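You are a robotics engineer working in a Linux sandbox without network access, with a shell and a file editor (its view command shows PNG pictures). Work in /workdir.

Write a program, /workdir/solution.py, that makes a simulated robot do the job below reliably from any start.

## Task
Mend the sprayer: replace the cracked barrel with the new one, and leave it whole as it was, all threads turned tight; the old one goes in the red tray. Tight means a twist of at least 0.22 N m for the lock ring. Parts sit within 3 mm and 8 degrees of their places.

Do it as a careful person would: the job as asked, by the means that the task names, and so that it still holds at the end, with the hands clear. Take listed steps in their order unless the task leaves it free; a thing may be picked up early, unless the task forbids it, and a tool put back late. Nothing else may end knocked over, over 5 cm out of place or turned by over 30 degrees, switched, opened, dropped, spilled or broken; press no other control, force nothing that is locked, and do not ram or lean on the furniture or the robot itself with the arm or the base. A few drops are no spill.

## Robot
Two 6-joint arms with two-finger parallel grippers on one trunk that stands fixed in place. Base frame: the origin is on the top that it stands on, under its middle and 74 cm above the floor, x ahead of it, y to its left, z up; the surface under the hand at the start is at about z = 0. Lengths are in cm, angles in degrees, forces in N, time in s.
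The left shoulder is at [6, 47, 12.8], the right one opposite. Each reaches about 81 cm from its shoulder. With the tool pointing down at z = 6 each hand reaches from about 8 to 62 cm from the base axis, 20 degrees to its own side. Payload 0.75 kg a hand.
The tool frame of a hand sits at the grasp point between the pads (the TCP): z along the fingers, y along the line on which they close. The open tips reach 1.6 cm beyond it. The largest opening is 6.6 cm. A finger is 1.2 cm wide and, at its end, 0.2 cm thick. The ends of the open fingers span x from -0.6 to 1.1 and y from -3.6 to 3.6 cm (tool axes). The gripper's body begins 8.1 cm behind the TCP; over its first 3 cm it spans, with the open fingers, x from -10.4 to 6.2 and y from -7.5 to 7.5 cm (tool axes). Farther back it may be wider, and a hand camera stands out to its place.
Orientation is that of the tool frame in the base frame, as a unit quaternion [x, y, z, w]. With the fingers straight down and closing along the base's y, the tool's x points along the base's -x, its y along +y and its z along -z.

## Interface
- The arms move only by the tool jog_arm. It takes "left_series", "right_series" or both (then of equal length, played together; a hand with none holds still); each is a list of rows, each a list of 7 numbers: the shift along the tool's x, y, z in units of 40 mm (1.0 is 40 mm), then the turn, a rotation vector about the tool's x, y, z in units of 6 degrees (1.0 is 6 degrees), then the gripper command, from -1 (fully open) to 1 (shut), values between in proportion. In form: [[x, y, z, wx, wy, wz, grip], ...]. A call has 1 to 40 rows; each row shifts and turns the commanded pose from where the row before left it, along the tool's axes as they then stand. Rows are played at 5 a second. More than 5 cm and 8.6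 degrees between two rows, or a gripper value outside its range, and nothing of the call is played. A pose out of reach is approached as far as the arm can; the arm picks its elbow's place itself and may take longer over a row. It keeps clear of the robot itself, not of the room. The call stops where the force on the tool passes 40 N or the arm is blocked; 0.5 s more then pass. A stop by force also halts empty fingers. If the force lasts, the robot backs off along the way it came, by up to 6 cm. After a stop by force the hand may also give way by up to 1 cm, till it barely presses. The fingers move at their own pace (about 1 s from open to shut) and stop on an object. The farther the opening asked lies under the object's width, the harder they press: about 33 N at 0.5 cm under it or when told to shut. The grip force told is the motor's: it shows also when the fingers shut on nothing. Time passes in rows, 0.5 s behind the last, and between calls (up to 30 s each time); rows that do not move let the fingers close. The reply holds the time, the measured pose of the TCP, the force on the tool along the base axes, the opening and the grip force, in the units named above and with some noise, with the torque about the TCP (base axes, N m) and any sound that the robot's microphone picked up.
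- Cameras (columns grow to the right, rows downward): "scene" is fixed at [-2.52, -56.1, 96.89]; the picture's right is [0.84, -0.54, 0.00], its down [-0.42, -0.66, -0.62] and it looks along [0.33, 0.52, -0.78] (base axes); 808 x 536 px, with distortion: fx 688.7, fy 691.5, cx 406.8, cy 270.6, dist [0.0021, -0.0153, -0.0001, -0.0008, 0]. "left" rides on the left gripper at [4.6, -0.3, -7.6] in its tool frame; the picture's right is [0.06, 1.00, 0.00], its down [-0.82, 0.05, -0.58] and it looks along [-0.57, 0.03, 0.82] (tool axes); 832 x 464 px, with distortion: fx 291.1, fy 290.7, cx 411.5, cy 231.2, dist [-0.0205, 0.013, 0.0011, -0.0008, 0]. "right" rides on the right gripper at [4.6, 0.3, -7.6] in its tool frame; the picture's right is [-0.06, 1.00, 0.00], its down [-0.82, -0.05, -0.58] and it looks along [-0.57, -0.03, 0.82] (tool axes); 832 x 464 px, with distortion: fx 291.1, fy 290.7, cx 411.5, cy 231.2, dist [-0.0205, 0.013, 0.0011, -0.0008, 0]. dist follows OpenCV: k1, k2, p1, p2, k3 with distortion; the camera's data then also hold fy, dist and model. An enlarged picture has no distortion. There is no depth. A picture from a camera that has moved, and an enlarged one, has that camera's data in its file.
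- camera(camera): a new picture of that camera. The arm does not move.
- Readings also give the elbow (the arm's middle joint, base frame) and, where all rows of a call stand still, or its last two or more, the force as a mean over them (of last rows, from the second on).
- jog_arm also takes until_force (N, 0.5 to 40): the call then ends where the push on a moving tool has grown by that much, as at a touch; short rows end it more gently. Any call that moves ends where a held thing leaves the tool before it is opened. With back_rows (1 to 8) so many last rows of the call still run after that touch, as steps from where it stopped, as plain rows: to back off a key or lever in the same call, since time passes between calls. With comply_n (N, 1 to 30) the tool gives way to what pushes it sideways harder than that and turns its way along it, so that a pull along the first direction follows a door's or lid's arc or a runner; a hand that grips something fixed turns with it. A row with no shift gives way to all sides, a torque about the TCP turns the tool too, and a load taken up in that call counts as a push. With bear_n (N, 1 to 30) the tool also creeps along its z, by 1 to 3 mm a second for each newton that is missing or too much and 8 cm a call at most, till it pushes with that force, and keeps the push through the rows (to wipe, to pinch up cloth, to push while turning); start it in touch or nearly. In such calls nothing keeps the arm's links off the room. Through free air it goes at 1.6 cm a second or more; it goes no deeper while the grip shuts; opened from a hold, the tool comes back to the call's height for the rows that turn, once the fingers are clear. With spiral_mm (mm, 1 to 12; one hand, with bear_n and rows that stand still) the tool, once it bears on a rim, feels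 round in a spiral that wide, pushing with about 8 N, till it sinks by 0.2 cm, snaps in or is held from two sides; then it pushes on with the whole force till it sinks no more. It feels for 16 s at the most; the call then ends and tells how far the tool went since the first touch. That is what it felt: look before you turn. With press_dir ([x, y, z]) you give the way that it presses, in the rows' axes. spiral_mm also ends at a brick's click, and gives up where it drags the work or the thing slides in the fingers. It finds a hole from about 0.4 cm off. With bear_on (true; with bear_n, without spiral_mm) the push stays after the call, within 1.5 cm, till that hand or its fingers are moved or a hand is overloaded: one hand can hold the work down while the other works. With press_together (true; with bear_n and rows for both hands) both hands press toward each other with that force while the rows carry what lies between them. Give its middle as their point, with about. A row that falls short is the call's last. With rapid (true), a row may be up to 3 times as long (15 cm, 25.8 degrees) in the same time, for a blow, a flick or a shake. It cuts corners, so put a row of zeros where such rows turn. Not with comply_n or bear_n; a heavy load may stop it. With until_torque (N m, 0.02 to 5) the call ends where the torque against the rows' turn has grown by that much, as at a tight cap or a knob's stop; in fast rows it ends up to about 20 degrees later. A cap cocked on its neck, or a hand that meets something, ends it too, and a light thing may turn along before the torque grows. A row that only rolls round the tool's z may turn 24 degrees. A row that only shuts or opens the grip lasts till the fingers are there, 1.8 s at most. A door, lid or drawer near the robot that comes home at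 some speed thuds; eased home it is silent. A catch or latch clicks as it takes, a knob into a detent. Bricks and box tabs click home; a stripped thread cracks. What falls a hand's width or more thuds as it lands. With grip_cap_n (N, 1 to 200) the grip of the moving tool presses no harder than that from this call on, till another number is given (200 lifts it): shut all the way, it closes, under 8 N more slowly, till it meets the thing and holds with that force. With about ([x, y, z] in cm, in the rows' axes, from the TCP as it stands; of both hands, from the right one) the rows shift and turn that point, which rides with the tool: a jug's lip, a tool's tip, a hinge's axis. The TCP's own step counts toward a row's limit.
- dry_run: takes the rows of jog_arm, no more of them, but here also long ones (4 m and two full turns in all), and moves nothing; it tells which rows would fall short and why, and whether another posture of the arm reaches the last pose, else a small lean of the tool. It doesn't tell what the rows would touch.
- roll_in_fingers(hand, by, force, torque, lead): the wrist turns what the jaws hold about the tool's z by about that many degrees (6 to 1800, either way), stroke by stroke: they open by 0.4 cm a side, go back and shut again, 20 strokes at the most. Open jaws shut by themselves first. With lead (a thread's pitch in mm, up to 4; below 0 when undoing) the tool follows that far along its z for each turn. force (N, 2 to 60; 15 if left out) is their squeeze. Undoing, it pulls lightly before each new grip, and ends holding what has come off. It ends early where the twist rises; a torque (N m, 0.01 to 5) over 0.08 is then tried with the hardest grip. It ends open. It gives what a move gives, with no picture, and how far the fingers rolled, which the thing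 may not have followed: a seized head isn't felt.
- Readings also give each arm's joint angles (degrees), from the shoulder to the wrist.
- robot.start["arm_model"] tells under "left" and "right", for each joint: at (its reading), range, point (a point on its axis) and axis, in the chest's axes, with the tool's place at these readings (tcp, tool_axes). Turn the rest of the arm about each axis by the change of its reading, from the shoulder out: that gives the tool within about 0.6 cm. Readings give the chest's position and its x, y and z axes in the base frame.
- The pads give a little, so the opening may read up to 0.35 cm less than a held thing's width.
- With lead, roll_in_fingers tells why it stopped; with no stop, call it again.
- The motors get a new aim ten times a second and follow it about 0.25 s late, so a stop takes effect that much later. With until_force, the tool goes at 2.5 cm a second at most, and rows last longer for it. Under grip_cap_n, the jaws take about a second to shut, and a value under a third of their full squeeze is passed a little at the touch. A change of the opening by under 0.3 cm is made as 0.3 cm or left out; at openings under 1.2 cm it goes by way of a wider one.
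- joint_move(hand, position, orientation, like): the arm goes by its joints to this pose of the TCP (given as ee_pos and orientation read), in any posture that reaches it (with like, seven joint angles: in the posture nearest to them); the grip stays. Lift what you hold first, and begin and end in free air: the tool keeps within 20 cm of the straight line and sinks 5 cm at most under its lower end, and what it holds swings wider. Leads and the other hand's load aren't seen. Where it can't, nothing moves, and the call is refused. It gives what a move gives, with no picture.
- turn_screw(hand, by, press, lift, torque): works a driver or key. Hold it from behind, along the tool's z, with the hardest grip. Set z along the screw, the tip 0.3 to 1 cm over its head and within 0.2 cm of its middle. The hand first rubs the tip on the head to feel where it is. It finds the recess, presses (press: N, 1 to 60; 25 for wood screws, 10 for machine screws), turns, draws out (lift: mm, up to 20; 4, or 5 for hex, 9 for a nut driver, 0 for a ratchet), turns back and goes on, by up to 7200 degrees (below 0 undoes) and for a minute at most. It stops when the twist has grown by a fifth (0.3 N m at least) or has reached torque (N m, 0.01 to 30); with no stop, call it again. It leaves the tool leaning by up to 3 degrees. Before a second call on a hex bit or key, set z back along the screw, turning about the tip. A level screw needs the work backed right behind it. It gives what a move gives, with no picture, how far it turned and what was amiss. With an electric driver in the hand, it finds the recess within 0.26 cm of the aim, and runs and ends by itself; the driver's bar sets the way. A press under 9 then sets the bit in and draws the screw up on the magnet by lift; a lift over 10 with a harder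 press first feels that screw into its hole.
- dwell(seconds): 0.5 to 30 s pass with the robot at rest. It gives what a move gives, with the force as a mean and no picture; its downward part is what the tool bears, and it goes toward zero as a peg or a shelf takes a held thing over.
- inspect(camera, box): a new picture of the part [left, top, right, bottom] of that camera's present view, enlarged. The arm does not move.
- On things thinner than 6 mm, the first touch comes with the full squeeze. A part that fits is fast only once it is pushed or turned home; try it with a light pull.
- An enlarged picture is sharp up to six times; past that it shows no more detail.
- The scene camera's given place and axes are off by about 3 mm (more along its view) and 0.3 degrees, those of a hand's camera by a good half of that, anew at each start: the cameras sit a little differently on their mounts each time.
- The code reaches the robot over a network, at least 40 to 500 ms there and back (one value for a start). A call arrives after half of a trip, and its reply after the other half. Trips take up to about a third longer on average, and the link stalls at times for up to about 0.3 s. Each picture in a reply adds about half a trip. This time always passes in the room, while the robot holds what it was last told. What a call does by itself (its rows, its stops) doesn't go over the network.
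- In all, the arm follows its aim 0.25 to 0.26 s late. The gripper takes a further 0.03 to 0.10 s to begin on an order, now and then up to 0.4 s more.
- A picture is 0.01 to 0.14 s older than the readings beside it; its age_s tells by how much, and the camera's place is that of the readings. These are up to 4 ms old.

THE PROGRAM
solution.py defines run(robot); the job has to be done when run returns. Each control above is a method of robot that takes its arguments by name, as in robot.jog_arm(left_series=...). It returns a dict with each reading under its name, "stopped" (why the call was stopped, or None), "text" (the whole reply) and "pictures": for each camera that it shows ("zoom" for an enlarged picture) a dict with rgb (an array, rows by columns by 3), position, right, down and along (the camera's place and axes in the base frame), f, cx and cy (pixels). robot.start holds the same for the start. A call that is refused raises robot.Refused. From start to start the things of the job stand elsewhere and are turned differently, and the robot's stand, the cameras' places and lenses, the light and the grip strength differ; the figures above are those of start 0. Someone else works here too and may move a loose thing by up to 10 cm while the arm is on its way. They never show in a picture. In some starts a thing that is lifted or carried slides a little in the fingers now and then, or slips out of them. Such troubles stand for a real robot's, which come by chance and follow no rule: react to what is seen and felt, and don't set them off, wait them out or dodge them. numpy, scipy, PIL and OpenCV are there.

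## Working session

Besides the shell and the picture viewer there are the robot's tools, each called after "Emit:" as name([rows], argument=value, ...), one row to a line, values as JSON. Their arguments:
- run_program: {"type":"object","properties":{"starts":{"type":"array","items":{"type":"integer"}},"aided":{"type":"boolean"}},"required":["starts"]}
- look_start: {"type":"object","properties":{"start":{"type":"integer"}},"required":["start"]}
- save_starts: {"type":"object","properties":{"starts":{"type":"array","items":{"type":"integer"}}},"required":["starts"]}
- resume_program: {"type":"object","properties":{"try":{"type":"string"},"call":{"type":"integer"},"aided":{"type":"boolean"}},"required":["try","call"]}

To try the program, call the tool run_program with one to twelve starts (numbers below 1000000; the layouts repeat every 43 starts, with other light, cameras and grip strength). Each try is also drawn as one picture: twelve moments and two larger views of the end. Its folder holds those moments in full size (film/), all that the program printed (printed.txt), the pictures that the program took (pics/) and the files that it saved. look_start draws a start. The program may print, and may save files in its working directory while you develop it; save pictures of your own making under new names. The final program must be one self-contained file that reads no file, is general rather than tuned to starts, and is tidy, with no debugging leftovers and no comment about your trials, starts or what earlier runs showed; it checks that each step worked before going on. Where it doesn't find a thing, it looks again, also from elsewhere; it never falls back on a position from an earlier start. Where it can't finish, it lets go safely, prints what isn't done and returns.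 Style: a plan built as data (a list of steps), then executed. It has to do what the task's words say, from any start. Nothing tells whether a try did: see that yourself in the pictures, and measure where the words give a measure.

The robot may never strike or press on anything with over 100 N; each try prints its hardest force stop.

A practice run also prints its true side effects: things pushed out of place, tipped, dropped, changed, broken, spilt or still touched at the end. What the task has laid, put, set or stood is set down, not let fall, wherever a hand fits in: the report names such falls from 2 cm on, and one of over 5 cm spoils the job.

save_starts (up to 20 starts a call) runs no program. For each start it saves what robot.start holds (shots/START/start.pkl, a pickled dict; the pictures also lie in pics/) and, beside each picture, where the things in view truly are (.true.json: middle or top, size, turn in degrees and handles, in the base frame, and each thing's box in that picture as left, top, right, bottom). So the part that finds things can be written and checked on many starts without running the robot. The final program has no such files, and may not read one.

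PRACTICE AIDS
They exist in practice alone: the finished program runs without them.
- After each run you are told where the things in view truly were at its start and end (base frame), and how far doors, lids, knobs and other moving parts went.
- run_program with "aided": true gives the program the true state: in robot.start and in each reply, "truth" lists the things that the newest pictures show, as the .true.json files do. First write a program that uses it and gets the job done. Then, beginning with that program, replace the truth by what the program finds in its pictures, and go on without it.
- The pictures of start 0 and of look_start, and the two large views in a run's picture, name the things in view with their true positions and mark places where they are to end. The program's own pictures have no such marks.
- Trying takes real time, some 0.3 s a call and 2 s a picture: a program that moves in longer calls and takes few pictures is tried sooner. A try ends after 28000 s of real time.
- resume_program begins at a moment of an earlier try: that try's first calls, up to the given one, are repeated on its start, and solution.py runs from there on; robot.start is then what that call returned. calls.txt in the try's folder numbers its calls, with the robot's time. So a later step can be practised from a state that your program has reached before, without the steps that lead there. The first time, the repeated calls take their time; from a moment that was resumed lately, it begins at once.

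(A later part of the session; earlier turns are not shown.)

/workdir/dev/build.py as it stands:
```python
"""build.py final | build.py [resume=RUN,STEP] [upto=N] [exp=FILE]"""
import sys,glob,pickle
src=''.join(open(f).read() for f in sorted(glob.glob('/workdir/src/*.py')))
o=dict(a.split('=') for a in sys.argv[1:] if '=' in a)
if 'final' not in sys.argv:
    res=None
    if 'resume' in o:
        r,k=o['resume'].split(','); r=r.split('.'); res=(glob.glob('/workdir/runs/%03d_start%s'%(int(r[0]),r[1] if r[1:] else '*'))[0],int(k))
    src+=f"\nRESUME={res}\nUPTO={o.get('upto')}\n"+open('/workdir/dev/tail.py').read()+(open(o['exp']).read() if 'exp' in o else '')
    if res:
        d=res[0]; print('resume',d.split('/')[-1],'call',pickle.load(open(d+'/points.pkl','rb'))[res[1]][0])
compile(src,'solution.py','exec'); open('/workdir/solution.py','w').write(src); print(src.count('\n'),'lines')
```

View /workdir/tmp/a.png

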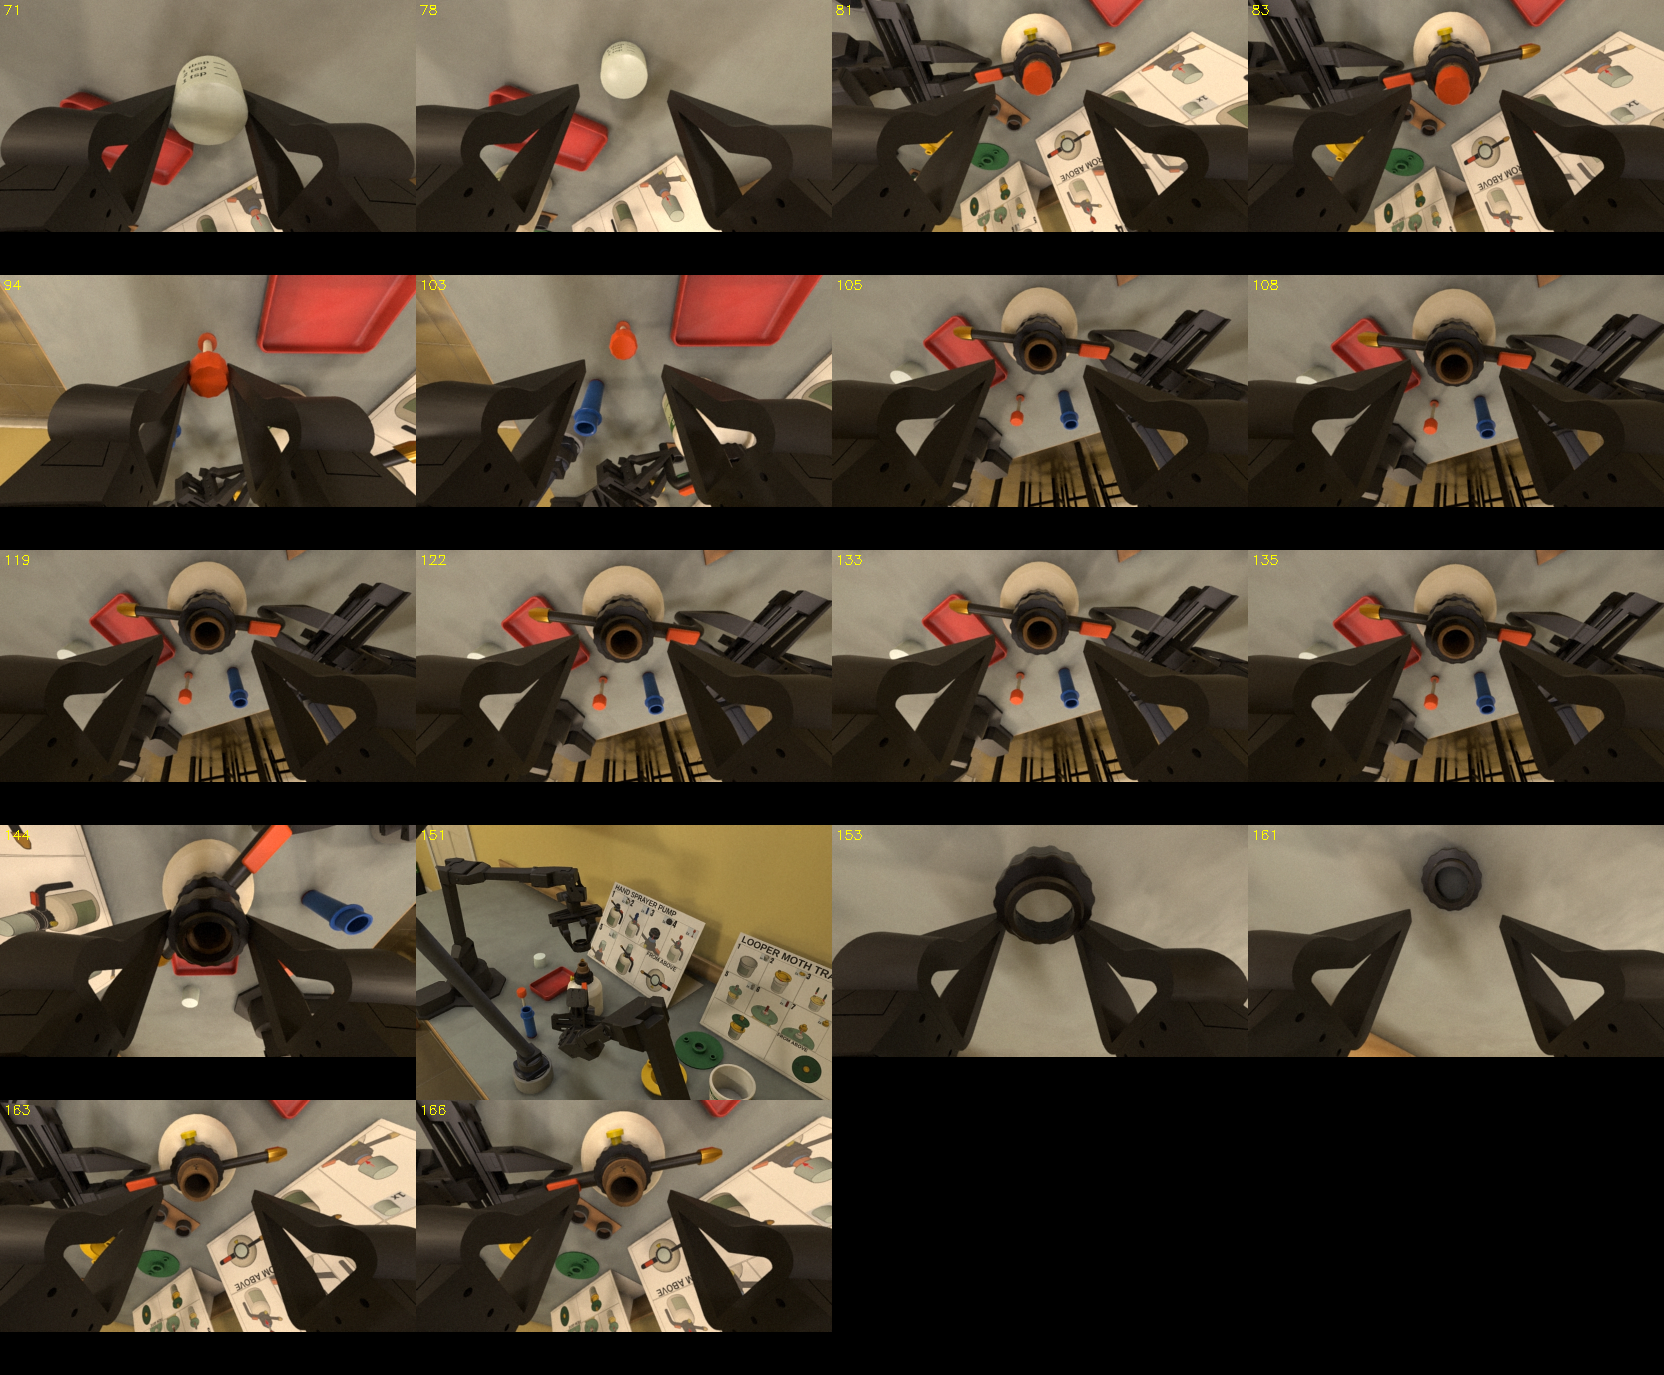

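```bash
cd /workdir/dev; python3 build.py
```

```text
2149 lines
```

Emit:
run_program(starts=[27,70,73,58,55,59,69,63,64,66,67,68], aided=true)

```text
start 27: the program ran to its end; ended at 632 s after 313 calls; force stops 0; side effects: none; picture: runs/035_start27/film.png
truly, at the start (base frame, cm): hand sprayer middle [31.5, 7.5, 7.9], turned -20.0 degrees; barrel middle [19.6, -13.3, 5.3], turned 145.0 degrees; dosing cup middle [31.4, 7.6, 18.5], turned -20.0 degrees; lock ring middle [31.4, 7.6, 15.9], turned -20.0 degrees; scrap top [32.6, 28.1, 0.4], turned -112.0 degrees; trap bucket middle [34.4, -40.0, 4.3], turned -90.0 degrees; lure basket middle [28.9, -57.5, 2.2], turned -90.0 degrees; red tray middle [32.6, 28.1, 1.2], turned -112.0 degrees; trap funnel middle [27.9, -25.0, 2.2], turned -90.0 degrees; leaflet middle [61.5, -40.0, 13.3], turned -90.0 degrees; leaflet middle [60.1, 22.7, 13.3], turned -86.0 degrees; trap roof middle [43.4, -25.0, 0.9], turned -90.0 degrees
truly, at the end (base frame, cm): hand sprayer middle [31.9, 6.7, 7.9], turned -21.0 degrees; dosing cup middle [31.8, 6.8, 18.5], turned -21.0 degrees; lock ring middle [31.8, 6.8, 15.9], turned -46.0 degrees; cracked barrel middle [31.5, 28.5, 5.7], turned 22.0 degrees; scrap top [32.6, 28.1, 0.4], turned -112.0 degrees; trap bucket middle [34.4, -40.0, 4.3], turned -90.0 degrees; lure basket middle [28.9, -57.5, 2.2], turned -90.0 degrees; red tray middle [32.6, 28.1, 1.2], turned -112.0 degrees; trap funnel middle [27.9, -25.0, 2.2], turned -90.0 degrees; leaflet middle [61.5, -40.0, 13.3], turned -90.0 degrees; trap roof middle [43.4, -25.0, 0.9], turned -90.0 degrees

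start 70: the program ran to its end; ended at 581 s after 313 calls; force stops 0; side effects: none; picture: runs/035_start70/film.png
truly, at the start (base frame, cm): hand sprayer middle [31.5, 7.5, 7.9], turned -20.0 degrees; barrel middle [19.6, -13.3, 5.3], turned 145.0 degrees; dosing cup middle [31.4, 7.6, 18.5], turned -20.0 degrees; lock ring middle [31.4, 7.6, 15.9], turned -20.0 degrees; scrap top [32.6, 28.1, 0.4], turned -112.0 degrees; trap bucket middle [34.4, -40.0, 4.3], turned -90.0 degrees; lure basket middle [28.9, -57.5, 2.2], turned -90.0 degrees; red tray middle [32.6, 28.1, 1.2], turned -112.0 degrees; trap funnel middle [27.9, -25.0, 2.2], turned -90.0 degrees; leaflet middle [60.1, 22.7, 13.3], turned -86.0 degrees; leaflet middle [61.5, -40.0, 13.3], turned -90.0 degrees; trap roof middle [43.4, -25.0, 0.9], turned -90.0 degrees
truly, at the end (base frame, cm): hand sprayer middle [31.9, 6.7, 7.9], turned -22.0 degrees; dosing cup middle [31.8, 6.8, 18.5], turned -23.0 degrees; lock ring middle [31.8, 6.8, 15.9], turned -36.0 degrees; cracked barrel middle [31.3, 28.6, 5.7], turned 23.0 degrees; scrap top [32.6, 28.1, 0.4], turned -112.0 degrees; trap bucket middle [34.4, -40.0, 4.3], turned -90.0 degrees; lure basket middle [28.9, -57.5, 2.2], turned -90.0 degrees; red tray middle [32.6, 28.1, 1.2], turned -112.0 degrees; trap funnel middle [27.9, -25.0, 2.2], turned -90.0 degrees; leaflet middle [61.5, -40.0, 13.3], turned -90.0 degrees; trap roof middle [43.4, -25.0, 0.9], turned -90.0 degrees

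start 73: the program ran to its end; ended at 549 s after 305 calls; force stops 0; side effects: none; picture: runs/035_start73/film.png
truly, at the start (base frame, cm): hand sprayer middle [21.2, -6.0, 7.9], turned -92.0 degrees; barrel middle [8.9, -13.9, 5.3], turned 25.0 degrees; dosing cup middle [21.2, -5.9, 18.5], turned -92.0 degrees; lock ring middle [21.2, -5.9, 15.9], turned -92.0 degrees; scrap top [18.8, 14.0, 0.4], turned -88.0 degrees; trap bucket middle [24.4, -50.0, 4.3], turned -90.0 degrees; leaflet middle [51.5, -50.0, 13.3], turned -90.0 degrees; trap roof middle [33.4, -35.0, 0.9], turned -90.0 degrees; trap funnel middle [17.9, -35.0, 2.2], turned -90.0 degrees
truly, at the end (base frame, cm): hand sprayer middle [22.0, -5.5, 7.9], turned -92.0 degrees; dosing cup middle [22.0, -5.3, 18.5], turned -93.0 degrees; lock ring middle [22.0, -5.3, 15.9], turned -106.0 degrees; cracked barrel middle [18.9, 14.0, 5.7], turned -72.0 degrees; scrap top [18.8, 14.0, 0.4], turned -88.0 degrees; trap bucket middle [24.4, -50.0, 4.3], turned -90.0 degrees; leaflet middle [51.5, -50.0, 13.3], turned -90.0 degrees; trap funnel middle [17.9, -35.0, 2.2], turned -90.0 degrees; trap roof middle [33.4, -35.0, 0.9], turned -90.0 degrees; lure basket middle [18.9, -67.5, 2.2], turned -90.0 degrees

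start 58: the program ran to its end; ended at 650 s after 378 calls; force stops 0; side effects: none; picture: runs/035_start58/film.png
truly, at the start (base frame, cm): hand sprayer middle [17.6, -1.2, 7.9], turned -19.0 degrees; barrel middle [8.0, -15.1, 5.3], turned 177.0 degrees; dosing cup middle [17.5, -1.2, 18.5], turned -19.0 degrees; lock ring middle [17.5, -1.2, 15.9], turned -19.0 degrees; scrap top [24.8, 22.2, 0.4], turned -73.0 degrees; trap bucket middle [24.4, -50.0, 4.3], turned -90.0 degrees; leaflet middle [48.1, 10.9, 13.3], turned -93.0 degrees; leaflet middle [51.5, -50.0, 13.3], turned -90.0 degrees; red tray middle [24.8, 22.2, 1.2], turned -73.0 degrees; trap roof middle [33.4, -35.0, 0.9], turned -90.0 degrees; trap funnel middle [17.9, -35.0, 2.2], turned -90.0 degrees
truly, at the end (base frame, cm): hand sprayer middle [17.7, -1.2, 7.9], turned -18.0 degrees; dosing cup middle [17.6, -1.2, 18.5], turned -18.0 degrees; lock ring middle [17.6, -1.2, 15.9], turned -66.0 degrees; cracked barrel middle [24.9, 22.2, 5.7], turned -21.0 degrees; scrap top [24.8, 22.2, 0.4], turned -73.0 degrees; trap bucket middle [24.4, -50.0, 4.3], turned -90.0 degrees; leaflet middle [51.5, -50.0, 13.3], turned -90.0 degrees; trap funnel middle [17.9, -35.0, 2.2], turned -90.0 degrees; trap roof middle [33.4, -35.0, 0.9], turned -90.0 degrees; lure basket middle [18.9, -67.5, 2.2], turned -90.0 degrees; red tray middle [24.8, 22.2, 1.2], turned -73.0 degrees

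start 55: the program ran to its end; ended at 613 s after 309 calls; force stops 0; side effects: none; picture: runs/035_start55/film.png
truly, at the start (base frame, cm): hand sprayer middle [30.2, -7.4, 7.9], turned -149.0 degrees; barrel middle [37.1, -21.5, 5.3], turned -96.0 degrees; dosing cup middle [30.3, -7.3, 18.5], turned -149.0 degrees; lock ring middle [30.3, -7.3, 15.9], turned -149.0 degrees; scrap top [28.0, 12.0, 0.4], turned -98.0 degrees; red tray middle [28.0, 12.0, 1.2], turned -98.0 degrees; trap funnel middle [27.9, -45.0, 2.2], turned -90.0 degrees; leaflet middle [58.6, -13.1, 13.3], turned -90.0 degrees; trap roof middle [43.4, -45.0, 0.9], turned -90.0 degrees
truly, at the end (base frame, cm): hand sprayer middle [29.1, -6.9, 7.9], turned -146.0 degrees; dosing cup middle [29.2, -6.9, 18.5], turned -147.0 degrees; lock ring middle [29.2, -6.9, 15.9], turned -158.0 degrees; cracked barrel middle [28.0, 12.1, 5.7], turned -82.0 degrees; scrap top [28.0, 12.0, 0.4], turned -98.0 degrees; trap funnel middle [27.9, -45.0, 2.2], turned -90.0 degrees; trap bucket middle [34.4, -60.0, 4.3], turned -90.0 degrees; trap roof middle [43.4, -45.0, 0.9], turned -90.0 degrees; leaflet middle [61.5, -60.0, 13.3], turned -90.0 degrees; lure basket middle [28.9, -77.5, 2.2], turned -90.0 degrees

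start 59: the program ran to its end; ended at 661 s after 300 calls; force stops 0; side effects: none; picture: runs/035_start59/film.png
truly, at the start (base frame, cm): hand sprayer middle [35.1, 7.8, 7.9], turned -136.0 degrees; barrel middle [30.3, -9.3, 5.8], turned 89.0 degrees; dosing cup middle [35.2, 7.9, 18.5], turned -136.0 degrees; lock ring middle [35.2, 7.9, 15.9], turned -136.0 degrees; scrap top [26.6, 27.8, 0.4], turned -89.0 degrees; trap bucket middle [34.4, -45.0, 4.3], turned -90.0 degrees; lure basket middle [28.9, -62.5, 2.2], turned -90.0 degrees; trap funnel middle [27.9, -30.0, 2.2], turned -90.0 degrees; red tray middle [26.6, 27.8, 1.2], turned -89.0 degrees; trap roof middle [43.4, -30.0, 0.9], turned -90.0 degrees; leaflet middle [61.5, -45.0, 13.3], turned -90.0 degrees; leaflet middle [59.2, 8.6, 13.3], turned -92.0 degrees
truly, at the end (base frame, cm): hand sprayer middle [35.6, 7.7, 7.9], turned -136.0 degrees; dosing cup middle [35.7, 7.8, 18.5], turned -136.0 degrees; lock ring middle [35.7, 7.8, 15.9], turned -178.0 degrees; cracked barrel middle [26.7, 27.8, 5.7], turned -133.0 degrees; scrap top [26.6, 27.8, 0.4], turned -89.0 degrees; trap bucket middle [34.4, -45.0, 4.3], turned -90.0 degrees; lure basket middle [28.9, -62.5, 2.2], turned -90.0 degrees; trap funnel middle [27.9, -30.0, 2.2], turned -90.0 degrees; red tray middle [26.6, 27.8, 1.2], turned -89.0 degrees; trap roof middle [43.4, -30.0, 0.9], turned -90.0 degrees; leaflet middle [61.5, -45.0, 13.3], turned -90.0 degrees

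start 69: the program ran to its end; ended at 589 s after 313 calls; force stops 0; side effects: none; picture: runs/035_start69/film.png
truly, at the start (base frame, cm): hand sprayer middle [19.9, -9.8, 7.9], turned -100.0 degrees; barrel middle [32.1, -36.8, 1.8], turned -14.0 degrees; dosing cup middle [19.9, -9.6, 18.5], turned -100.0 degrees; lock ring middle [19.9, -9.6, 15.9], turned -100.0 degrees; scrap top [26.3, 11.6, 0.4], turned -80.0 degrees; trap funnel middle [22.9, -45.0, 2.2], turned -90.0 degrees; trap bucket middle [29.4, -60.0, 4.3], turned -90.0 degrees; trap roof middle [38.4, -45.0, 0.9], turned -90.0 degrees; leaflet middle [56.5, -60.0, 13.3], turned -90.0 degrees; leaflet middle [57.5, 46.0, 69.3], turned -90.0 degrees; lure basket middle [23.9, -77.5, 2.2], turned -90.0 degrees
truly, at the end (base frame, cm): hand sprayer middle [19.3, -9.4, 7.9], turned -99.0 degrees; dosing cup middle [19.3, -9.3, 18.5], turned -98.0 degrees; lock ring middle [19.3, -9.2, 15.9], turned -124.0 degrees; cracked barrel middle [26.2, 11.6, 5.7], turned -65.0 degrees; scrap top [26.3, 11.6, 0.4], turned -80.0 degrees; trap funnel middle [22.9, -45.0, 2.2], turned -90.0 degrees; trap bucket middle [29.4, -60.0, 4.3], turned -90.0 degrees; trap roof middle [38.4, -45.0, 0.9], turned -90.0 degrees; leaflet middle [56.5, -60.0, 13.3], turned -90.0 degrees; leaflet middle [57.5, 46.0, 69.3], turned -90.0 degrees; lure basket middle [23.9, -77.5, 2.2], turned -90.0 degrees

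start 63: the program ran to its end; ended at 570 s after 308 calls; force stops 0; side effects: none; picture: runs/035_start63/film.png
truly, at the start (base frame, cm): hand sprayer middle [24.1, -11.8, 7.9], turned -132.0 degrees; barrel middle [30.4, -36.5, 1.7], turned 4.0 degrees; dosing cup middle [24.2, -11.7, 18.5], turned -132.0 degrees; lock ring middle [24.2, -11.7, 15.9], turned -132.0 degrees; scrap top [30.2, 13.8, 0.4], turned -118.0 degrees; trap funnel middle [22.8, -45.1, 2.2], turned -91.0 degrees; trap bucket middle [29.4, -60.0, 4.3], turned -90.0 degrees; trap roof middle [38.4, -45.0, 0.9], turned -90.0 degrees; leaflet middle [56.5, -60.0, 13.3], turned -90.0 degrees; leaflet middle [57.5, 46.0, 69.3], turned -90.0 degrees; lure basket middle [23.9, -77.5, 2.2], turned -90.0 degrees
truly, at the end (base frame, cm): hand sprayer middle [23.5, -11.7, 7.9], turned -132.0 degrees; dosing cup middle [23.5, -11.6, 18.5], turned -132.0 degrees; lock ring middle [23.5, -11.6, 15.9], turned -173.0 degrees; cracked barrel middle [30.2, 13.6, 5.7], turned -73.0 degrees; scrap top [30.3, 13.8, 0.4], turned -118.0 degrees; trap funnel middle [22.8, -45.1, 2.2], turned -91.0 degrees; trap bucket middle [29.4, -60.0, 4.3], turned -90.0 degrees; trap roof middle [38.4, -45.0, 0.9], turned -90.0 degrees; leaflet middle [56.5, -60.0, 13.3], turned -90.0 degrees; leaflet middle [57.5, 46.0, 69.3], turned -90.0 degrees; lure basket middle [23.9, -77.5, 2.2], turned -90.0 degrees

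start 64: the program ran to its end; ended at 608 s after 316 calls; force stops 0; side effects: none; picture: runs/035_start64/film.png
truly, at the start (base frame, cm): hand sprayer middle [22.5, -16.4, 7.9], turned -88.0 degrees; barrel middle [37.8, -8.3, 5.3], turned 67.0 degrees; dosing cup middle [22.5, -16.3, 18.5], turned -88.0 degrees; lock ring middle [22.5, -16.3, 15.9], turned -88.0 degrees; scrap top [24.4, 7.7, 0.4], turned -88.0 degrees; trap funnel middle [27.9, -45.0, 2.2], turned -90.0 degrees; trap bucket middle [34.4, -60.0, 4.3], turned -90.0 degrees; trap roof middle [43.4, -45.0, 0.9], turned -90.0 degrees; leaflet middle [61.5, -60.0, 13.3], turned -90.0 degrees; leaflet middle [62.5, 46.0, 69.3], turned -90.0 degrees; lure basket middle [28.9, -77.5, 2.2], turned -90.0 degrees
truly, at the end (base frame, cm): hand sprayer middle [23.7, -16.2, 7.9], turned -89.0 degrees; dosing cup middle [23.7, -16.0, 18.5], turned -90.0 degrees; lock ring middle [23.7, -16.1, 15.9], turned -92.0 degrees; cracked barrel middle [24.7, 7.9, 5.7], turned -71.0 degrees; scrap top [24.7, 7.8, 0.4], turned -87.0 degrees; trap funnel middle [27.9, -45.0, 2.2], turned -90.0 degrees; trap bucket middle [34.4, -60.0, 4.3], turned -90.0 degrees; trap roof middle [43.4, -45.0, 0.9], turned -90.0 degrees; leaflet middle [61.5, -60.0, 13.3], turned -90.0 degrees; lure basket middle [28.9, -77.5, 2.2], turned -90.0 degrees

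start 66: the program ran to its end; ended at 626 s after 308 calls; force stops 0; side effects: none; picture: runs/035_start66/film.png
truly, at the start (base frame, cm): hand sprayer middle [25.8, 6.4, 7.9], turned -113.0 degrees; barrel middle [43.3, -13.6, 5.3], turned 128.0 degrees; dosing cup middle [25.9, 6.5, 18.5], turned -113.0 degrees; lock ring middle [25.9, 6.5, 15.9], turned -113.0 degrees; scrap top [16.8, 28.8, 0.4], turned -96.0 degrees; trap bucket middle [24.4, -45.0, 4.3], turned -90.0 degrees; leaflet middle [51.5, -45.0, 13.3], turned -90.0 degrees; leaflet middle [50.2, 14.7, 13.3], turned -95.0 degrees; trap roof middle [33.4, -30.0, 0.9], turned -90.0 degrees; trap funnel middle [17.9, -30.0, 2.2], turned -90.0 degrees; red tray middle [16.8, 28.8, 1.2], turned -96.0 degrees
truly, at the end (base frame, cm): hand sprayer middle [26.4, 6.8, 7.9], turned -112.0 degrees; dosing cup middle [26.5, 7.0, 18.5], turned -113.0 degrees; lock ring middle [26.5, 6.9, 15.9], turned -144.0 degrees; cracked barrel middle [16.8, 28.7, 5.7], turned -110.0 degrees; scrap top [16.8, 28.8, 0.4], turned -96.0 degrees; trap bucket middle [24.4, -45.0, 4.3], turned -90.0 degrees; leaflet middle [51.5, -45.0, 13.3], turned -90.0 degrees; lure basket middle [18.9, -62.5, 2.2], turned -90.0 degrees; trap funnel middle [17.9, -30.0, 2.2], turned -90.0 degrees; trap roof middle [33.4, -30.0, 0.9], turned -90.0 degrees; red tray middle [16.8, 28.8, 1.2], turned -96.0 degrees; leaflet middle [52.5, 61.0, 69.3], turned -90.0 degrees; leaflet middle [50.2, 14.7, 13.3], turned -95.0 degrees

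start 67: the program ran to its end; ended at 620 s after 321 calls; force stops 0; side effects: none; picture: runs/035_start67/film.png
truly, at the start (base frame, cm): hand sprayer middle [25.0, 2.8, 7.9], turned -109.0 degrees; barrel middle [13.1, -14.4, 5.3], turned -89.0 degrees; dosing cup middle [25.1, 2.9, 18.5], turned -109.0 degrees; lock ring middle [25.1, 2.9, 15.9], turned -109.0 degrees; scrap top [25.4, 27.7, 0.4], turned -123.0 degrees; trap bucket middle [29.4, -45.0, 4.3], turned -90.0 degrees; red tray middle [25.4, 27.7, 1.2], turned -123.0 degrees; lure basket middle [23.9, -62.5, 2.2], turned -90.0 degrees; trap funnel middle [22.9, -30.0, 2.2], turned -90.0 degrees; leaflet middle [56.5, -45.0, 13.3], turned -90.0 degrees; leaflet middle [52.4, 5.4, 13.3], turned -91.0 degrees; trap roof middle [38.4, -30.0, 0.9], turned -90.0 degrees
truly, at the end (base frame, cm): hand sprayer middle [24.5, 2.9, 7.9], turned -110.0 degrees; dosing cup middle [24.5, 3.0, 18.5], turned -109.0 degrees; lock ring middle [24.6, 3.0, 15.9], turned 7.0 degrees; cracked barrel middle [23.9, 28.7, 5.7], turned -79.0 degrees; scrap top [25.4, 27.7, 0.4], turned -123.0 degrees; trap bucket middle [29.4, -45.0, 4.3], turned -90.0 degrees; lure basket middle [23.9, -62.5, 2.2], turned -90.0 degrees; trap funnel middle [22.9, -30.0, 2.2], turned -90.0 degrees; leaflet middle [56.5, -45.0, 13.3], turned -90.0 degrees; trap roof middle [38.4, -30.0, 0.9], turned -90.0 degrees; red tray middle [25.4, 27.7, 1.2], turned -123.0 degrees
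put on the lock ring: the lock ring isn't where it was

start 68: the program ran to its end; ended at 615 s after 308 calls; force stops 0; side effects: none; picture: runs/035_start68/film.png
truly, at the start (base frame, cm): hand sprayer middle [20.1, -5.0, 7.9], turned -100.0 degrees; barrel middle [13.7, -22.7, 5.3], turned -64.0 degrees; dosing cup middle [20.1, -4.9, 18.5], turned -100.0 degrees; lock ring middle [20.1, -4.9, 15.9], turned -100.0 degrees; scrap top [16.1, 16.9, 0.4], turned -78.0 degrees; trap bucket middle [24.4, -50.0, 4.3], turned -90.0 degrees; leaflet middle [51.5, -50.0, 13.3], turned -90.0 degrees; trap roof middle [33.4, -35.0, 0.9], turned -90.0 degrees; trap funnel middle [17.9, -35.0, 2.2], turned -90.0 degrees
truly, at the end (base frame, cm): hand sprayer middle [19.5, -4.8, 7.9], turned -98.0 degrees; dosing cup middle [19.5, -4.7, 18.5], turned -98.0 degrees; lock ring middle [19.6, -4.6, 15.9], turned -125.0 degrees; cracked barrel middle [16.1, 17.0, 5.7], turned -92.0 degrees; scrap top [16.1, 16.9, 0.4], turned -78.0 degrees; trap bucket middle [24.4, -50.0, 4.3], turned -90.0 degrees; leaflet middle [51.5, -50.0, 13.3], turned -90.0 degrees; trap funnel middle [17.9, -35.0, 2.2], turned -90.0 degrees; trap roof middle [33.4, -35.0, 0.9], turned -90.0 degrees; lure basket middle [18.9, -67.5, 2.2], turned -90.0 degrees
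```

```bash
cd /workdir/runs; for d in 035_*; do echo "$d $(grep -h 'stroke True' $d/trace.txt | awk '{print $6}') $(grep -h 'take_handle' $d/trace.txt | sed 's/.*take_handle//' | tr '\n' ';') $(grep -c TROUBLE $d/trace.txt) $(grep -h NOTE $d/trace.txt | grep -v 'torque' | cut -c1-150 | head -3)"; done; awk '/STEP 3/,/STEP 4/' 035_start58/trace.txt | cut -c1-200;  awk '/STEP 13/,/STEP 14/' 035_start58/trace.txt | cut -c1-200
```

```text
035_start27 725  aside -60 pitch 15 r -1.1; 0 
035_start55 728  aside -15 pitch 15 r 1.6; 0 
035_start58 746  aside 0 pitch 50 r 2.8; aside 0 pitch 15 r 2.5; aside 0 pitch 50 r 2.8; 0 
035_start59 728  aside 45 pitch 15 r -0.6; aside 0 pitch 50 r 2.9; 0 237  530.4      NOTE jog_arm ["left hand out of reach, approached as far as the arm can: row 1 (row 1: the arm can't take that pose from this posture;
035_start63 730  aside 60 pitch 15 r -0.5; 0 
035_start64 725  aside 30 pitch 15 r 1.1; 0 
035_start66 727  aside -30 pitch 15 r 1.6; 0 
035_start67 724  aside -30 pitch 15 r 1.1; 1 
035_start68 729  aside 15 pitch 15 r 0.9; 0 
035_start69 727  aside 30 pitch 15 r 0.3; 0 
035_start70 724  aside -60 pitch 15 r -1.1; 0 
035_start73 732  aside 15 pitch 15 r 0.6; 0 
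 31   70.8  === STEP 3 slide the sprayer there and steady it real 116 s
 31   70.8  hold_sprayer
 32   70.8   work place <[14.  7.  0.] y-53 t0.0> back 35.0
 32   70.8   shift_sprayer <[14.  7.  0.] y-53 t0.0>
 32   70.8    let_go_of_sprayer
 32   70.8    take_handle aside 0 pitch 50 r 2.8
 33   79.7     travel R <[29.83 -5.54 14.79] y-18 t140.0> off [-0.08 -0.02  1.32] 1.3 q [  46.   34.   62.   36.  101. -114.]
 34   79.7     locate sprayer m0.76 q0.77 s0.98 [18.35 -1.21  8.35] y-18.8 t0.4 TRUE [17.6, -1.2, 7.9] y-19 t0
 34   79.7     errors R [ 0.29  0.11 -0.21 -1.33 -1.99 -0.52]
 35   79.7     locate sprayer m0.77 q0.77 s0.98 [18.45 -1.14  8.04] y-19.1 t0.2 TRUE [17.6, -1.2, 7.9] y-19 t0
 35   79.7     errors R [ 0.3   0.18 -0.2  -1.35 -2.04 -0.44]
 37   85.2     settle R 1 calls off [ 0.07 -0.02  0.15] 0.4
 38   86.6     shut R [200] None [26.86 -4.08  9.53] w1.62 F[-0.9 -1.6  3.8] tw0.02 q6 -117.0
 38   86.6    slide <[14.  7.  0.] y-53 t0.0>
 41   91.5    let_go_of_sprayer
 42   92.7     open R [5.00] None [19.   -0.01  9.45] w5.00 F[ 5.   6.7 -0.6] tw0.01 q6 -91.9
 43   94.9   find sprayer [R]
 44   98.2    travel R <[12.51 -4.63 27.  ] y-99 t180.0> off [-0.05 -0.42  0.82] 1.7 q [ 82.  14.  62.  -1. 103.   0.]
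 45   98.2    locate sprayer m0.96 q0.97 s1.00 [13.95  6.85  7.62] y-53.0 t0.7 TRUE [13.4, 6.8, 7.9] y-53 t0
 45   98.2    errors R [ 0.34  0.09 -0.27 -1.41 -2.25 -0.21]
 45   98.2   take_handle aside 0 pitch 15 r 2.5
 46  103.4    travel R <[23.45 -5.5  11.06] y-53 t105.0> off [-0.12  0.15  0.47] 0.6 q [  42.   24.  110.   82.   76. -133.]
 47  103.4    locate sprayer m0.77 q0.78 s0.81 [14.55  7.11  8.05] y-53.3 t0.4 TRUE [13.4, 6.8, 7.9] y-53 t0
 47  103.4    errors R [ 0.33  0.13 -0.27 -1.43 -2.3  -0.42]
 49  107.8    settle R 1 calls off [-0.03 -0.04  0.01] 0.1
 50  109.2    shut R [200] None [19.89  0.07  9.48] w1.55 F[-2.9 -5.2  3.6] tw0.03 q6 -134.1
 50  109.2   slide <[14.  7.  0.] y-53 t0.0>
 52  113.5   travel L <[11.78 18.71 27.  ] y102 t180.0> off [ 0.28 -0.28  0.21] 0.6 q [-78. -12.  95.   1.  97.   0.]
 52  113.5   stand_afresh
 53  114.7    open R [5.00] None [19.33 -0.26  9.41] w5.00 F[ 3.4  4.9 -3.2] tw-0.06 q6 -134.6
 54  114.7    locate sprayer m0.92 q0.93 s1.00 [13.   6.6  7.9] y-54.8 t0.7 TRUE [13.6, 6.8, 7.9] y-56 t0
 54  114.7    errors L [ 0.2   0.18  0.29  1.54  2.49 -0.07]
 55  116.6    shut R [200] None [19.31 -0.26  9.42] w1.40 F[ 3.2  3.2 -0.5] tw-0.00 q6 -134.8
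 55  116.6  PRINT done: slide the sprayer there and steady it
 55  116.6  === STEP 4 take off the dosing cup real 183 s
355  609.7  === STEP 13 slide the sprayer back real 1112 s
355  609.7  put_sprayer_back
356  614.0   travel L <[29. 47. 33.] y180 t180.0> off [0.25 0.36 0.14] 1.7 q [  2. -20.  91.  -2. 110.   2.]
357  614.0   locate red tray m0.69 q0.86 s0.42 [25.6  23.87 -0.07] y101.3 t3.3 TRUE [24.8, 22.2, 1.2] y-73 t0
357  614.0   shift_sprayer <[18.34 -1.08  0.  ] y-19 t0.0>
357  614.0    let_go_of_sprayer
358  615.9     open R [5.00] None [19.31 -0.42  9.43] w5.00 F[-1.4 -1.4  1.8] tw0.02 q6 -135.0
359  618.1    take_handle aside 0 pitch 50 r 2.8
360  620.1     travel R <[20.44 -4.74 14.62] y-58 t140.1> off [-0.21 -0.44 -0.43] 1.2 q [ 56.   8. 105.  44.  58. -88.]
361  620.1     locate sprayer m0.85 q0.87 s0.93 [15.04  6.8   8.06] y-59.5 t0.6 TRUE [14.0, 6.6, 7.9] y-59 t0
361  620.1     errors R [ 0.32  0.17 -0.22 -1.33 -2.33 -0.42]
362  620.1     locate sprayer m0.87 q0.87 s0.93 [15.03  6.8   8.03] y-59.5 t0.6 TRUE [14.0, 6.6, 7.9] y-59 t0
362  620.1     errors R [ 0.32  0.21 -0.18 -1.23 -2.38 -0.48]
364  624.0     settle R 1 calls off [ 0.12 -0.05  0.06] 0.5
365  625.6     shut R [200] None [19.66 -0.71  9.69] w1.62 F[-3.3 -7.5  1.5] tw-0.01 q6 -88.6
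365  625.6    slide <[18.34 -1.08  0.  ] y-19 t0.0>
368  630.2    let_go_of_sprayer
369  632.2     open R [5.00] None [27.   -3.81  9.65] w5.00 F[-2.7 -3.8 -0.6] tw-0.02 q6 -116.9
370  634.4   let_go_of_sprayer
370  634.4   find sprayer [R]
371  638.9    travel R <[ 15.31 -12.6   27.  ] y-105 t180.0> off [ 0.32  0.14 -0.21] 0.5 q [74.  1. 82.  0. 98. -1.]
372  638.9    locate sprayer m0.95 q0.96 s0.88 [18.27 -1.01  7.8 ] y-18.1 t0.3 TRUE [17.7, -1.2, 7.9] y-18 t0
372  638.9    errors R [ 0.32  0.2  -0.24 -1.33 -2.41 -0.38]
372  638.9  PRINT done: slide the sprayer back
372  638.9  === STEP 14 see that the cracked barrel is still in the tray real 1145 s
```

View /workdir/runs/035_start58/film.png

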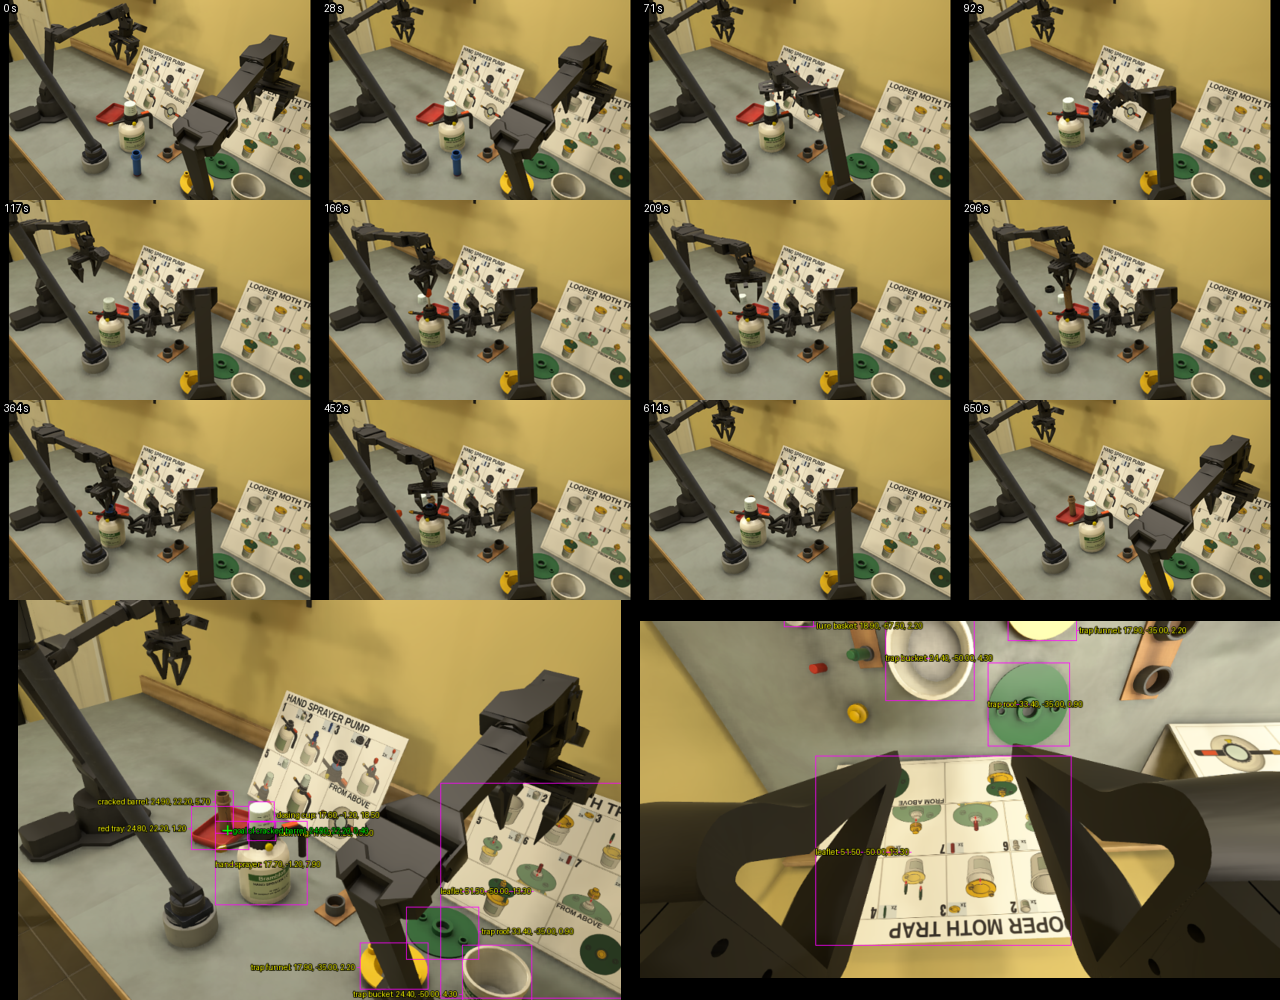

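```bash
cd /workdir/runs; grep -h "=== STEP" 035_start58/trace.txt | cut -c1-90; grep -n -B14 -A12 "out of reach" 035_start59/trace.txt | cut -c1-330; grep -h "shut R" 0{25,27,31,33,35}_*/trace.txt | grep -o "w[0-9.]* " | sort | uniq -c | awk '{printf "%s:%s ",$2,$1}'
```

```text
  0    0.0  === STEP 0 look over the table real 0 s
 13   31.6  === STEP 1 choose a place to work real 59 s
 13   31.6  === STEP 2 bring the new barrel within reach real 79 s
 31   70.8  === STEP 3 slide the sprayer there and steady it real 116 s
 55  116.6  === STEP 4 take off the dosing cup real 183 s
 75  150.7  === STEP 5 take out the plunger real 278 s
 95  187.0  === STEP 6 unscrew the lock ring real 350 s
142  274.0  === STEP 7 put the cracked barrel in the red tray real 547 s
167  318.3  === STEP 8 put in the new barrel real 605 s
193  367.8  === STEP 9 put on the lock ring real 669 s
225  423.0  === STEP 10 turn the lock ring tight real 767 s
313  540.1  === STEP 11 put in the plunger real 986 s
335  577.1  === STEP 12 put on the dosing cup real 1047 s
355  609.7  === STEP 13 slide the sprayer back real 1112 s
372  638.9  === STEP 14 see that the cracked barrel is still in the tray real 1145 s
377  647.1  === STEP 15 take the hands clear real 1151 s
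289-224  500.3    locate sprayer m0.92 q0.92 s0.85 [32.61 12.61  7.87] y-152.5 t1.0 TRUE [32.6, 13.0, 8.0] y-153 t1
290-226  504.7    settle L 1 calls off [-0.01  0.04  0.04] 0.1
291-227  506.7    shut L [200] None [32.66 12.76 16.75] w5.33 F[-0.9  1.6  3.1] tw-0.02 q6 -151.7
292-228  511.5    roll L [45 3.00] False [32.7  12.75 16.7 ] w5.33 F[ 4.  -4.5  6.9] tw0.07 q6 -107.8
293-229  515.5    roll L [45 3.00] False [32.7  12.72 16.65] w5.32 F[ 2.5 -3.4  4.7] tw0.05 q6 -62.6
294-230  519.4    roll L [45 3.00] False [32.65 12.69 16.62] w5.31 F[ 1.9 -2.5  4.4] tw0.03 q6 -17.7
295-231  522.8       NOTE jog_arm ['stopped in row 13 (left hand): the torque grew by the amount asked; the commanded pose is now the measured one']
296-231  522.8    roll L [45 3.00] True [32.61 12.68 16.61] w5.31 F[-0.3  1.  -1. ] tw-0.21 q6 14.2
297-232  524.0    roll L [1.00 1.00] False [32.61 12.68 16.61] w5.30 F[-2.3  3.8 -3.1] tw-0.03 q6 14.1
298-233  525.1    roll L [1.00 1.00] False [32.61 12.68 16.61] w5.30 F[-1.9  3.  -2.4] tw0.08 q6 14.1
299-234  526.2    roll L [1.00 1.00] False [32.61 12.68 16.61] w5.30 F[ 1.8 -3.8  0.3] tw0.26 q6 14.2
300-235  527.5    roll L [1.00 1.00] False [32.59 12.67 16.6 ] w5.30 F[ 1.9 -3.1  0.7] tw0.33 q6 14.6
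301-236  528.6    roll L [1.00 1.00] False [32.58 12.66 16.6 ] w5.30 F[-4.2  4.4 -4.5] tw0.42 q6 14.9
302-236  528.6   stroke True wound 728 [ 0.05  0.08  0.08  0.06  0.08  0.05  0.06  0.07 -0.01  0.07  0.05  0.03]
303:237  530.4      NOTE jog_arm ["left hand out of reach, approached as far as the arm can: row 1 (row 1: the arm can't take that pose from this posture; short by 0.0 cm and 3.0 degrees)"]
304-237  530.4   open L [] None [32.58 12.65 16.61] w6.60 F[ 0.1  0.3 -0.6] tw0.00 q6 15.0
305-238  532.7  PRINT done: turn the lock ring tight
306-238  532.7  === STEP 11 put in the plunger real 950 s
307-238  532.7  install plunger
308-238  532.7   look_for plunger
309-238  532.7   bring plunger
310-238  532.7   hold_sprayer
311-238  532.7   pick_up L plunger <[10.19 15.06 -0.23] y-90 t0.0> <[0.15 0.   9.  ] y180 t180.0>
312-239  535.7    travel L <[10.19 14.91 15.77] y90 t180.0> off [ 0.18 -0.18  0.76] 1.5 q [-83.  -6. 109.   1.  76.   7.]
313-240  535.7    locate plunger m0.97 q0.98 s1.00 [10.19 15.07  4.15] y-90.1 t0.5 TRUE [10.1, 15.4, 4.5] y-166 t0
314-241  538.8    settle L 0 calls off [ 0.02 -0.03  0.67] 0.6
315-242  538.8    locate plunger m0.99 q1.00 s1.00 [10.19 15.04  4.26] y-90.1 t0.1 TRUE [10.1, 15.4, 4.5] y-166 t0
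w0.00:5 w0.01:12 w0.02:9 w0.03:7 w0.04:6 w0.05:5 w0.06:2 w0.07:4 w0.08:2 w0.09:2 w0.13:1 w1.11:2 w1.26:1 w1.29:1 w1.32:1 w1.33:2 w1.34:5 w1.35:1 w1.36:2 w1.37:1 w1.38:6 w1.39:3 w1.40:6 w1.41:5 w1.44:1 w1.45:1 w1.48:1 w1.50:2 w1.51:1 w1.52:1 w1.53:3 w1.54:9 w1.55:8 w1.56:11 w1.57:8 w1.58:6 w1.59:7 w1.60:5 w1.61:2 w1.62:9 w1.63:3 w2.76:1 w2.77:4 w2.79:2 w2.80:3 w2.81:5 w2.82:3 w2.83:3 w2.84:4 w2.85:7 w2.86:2 w3.65:1 
```

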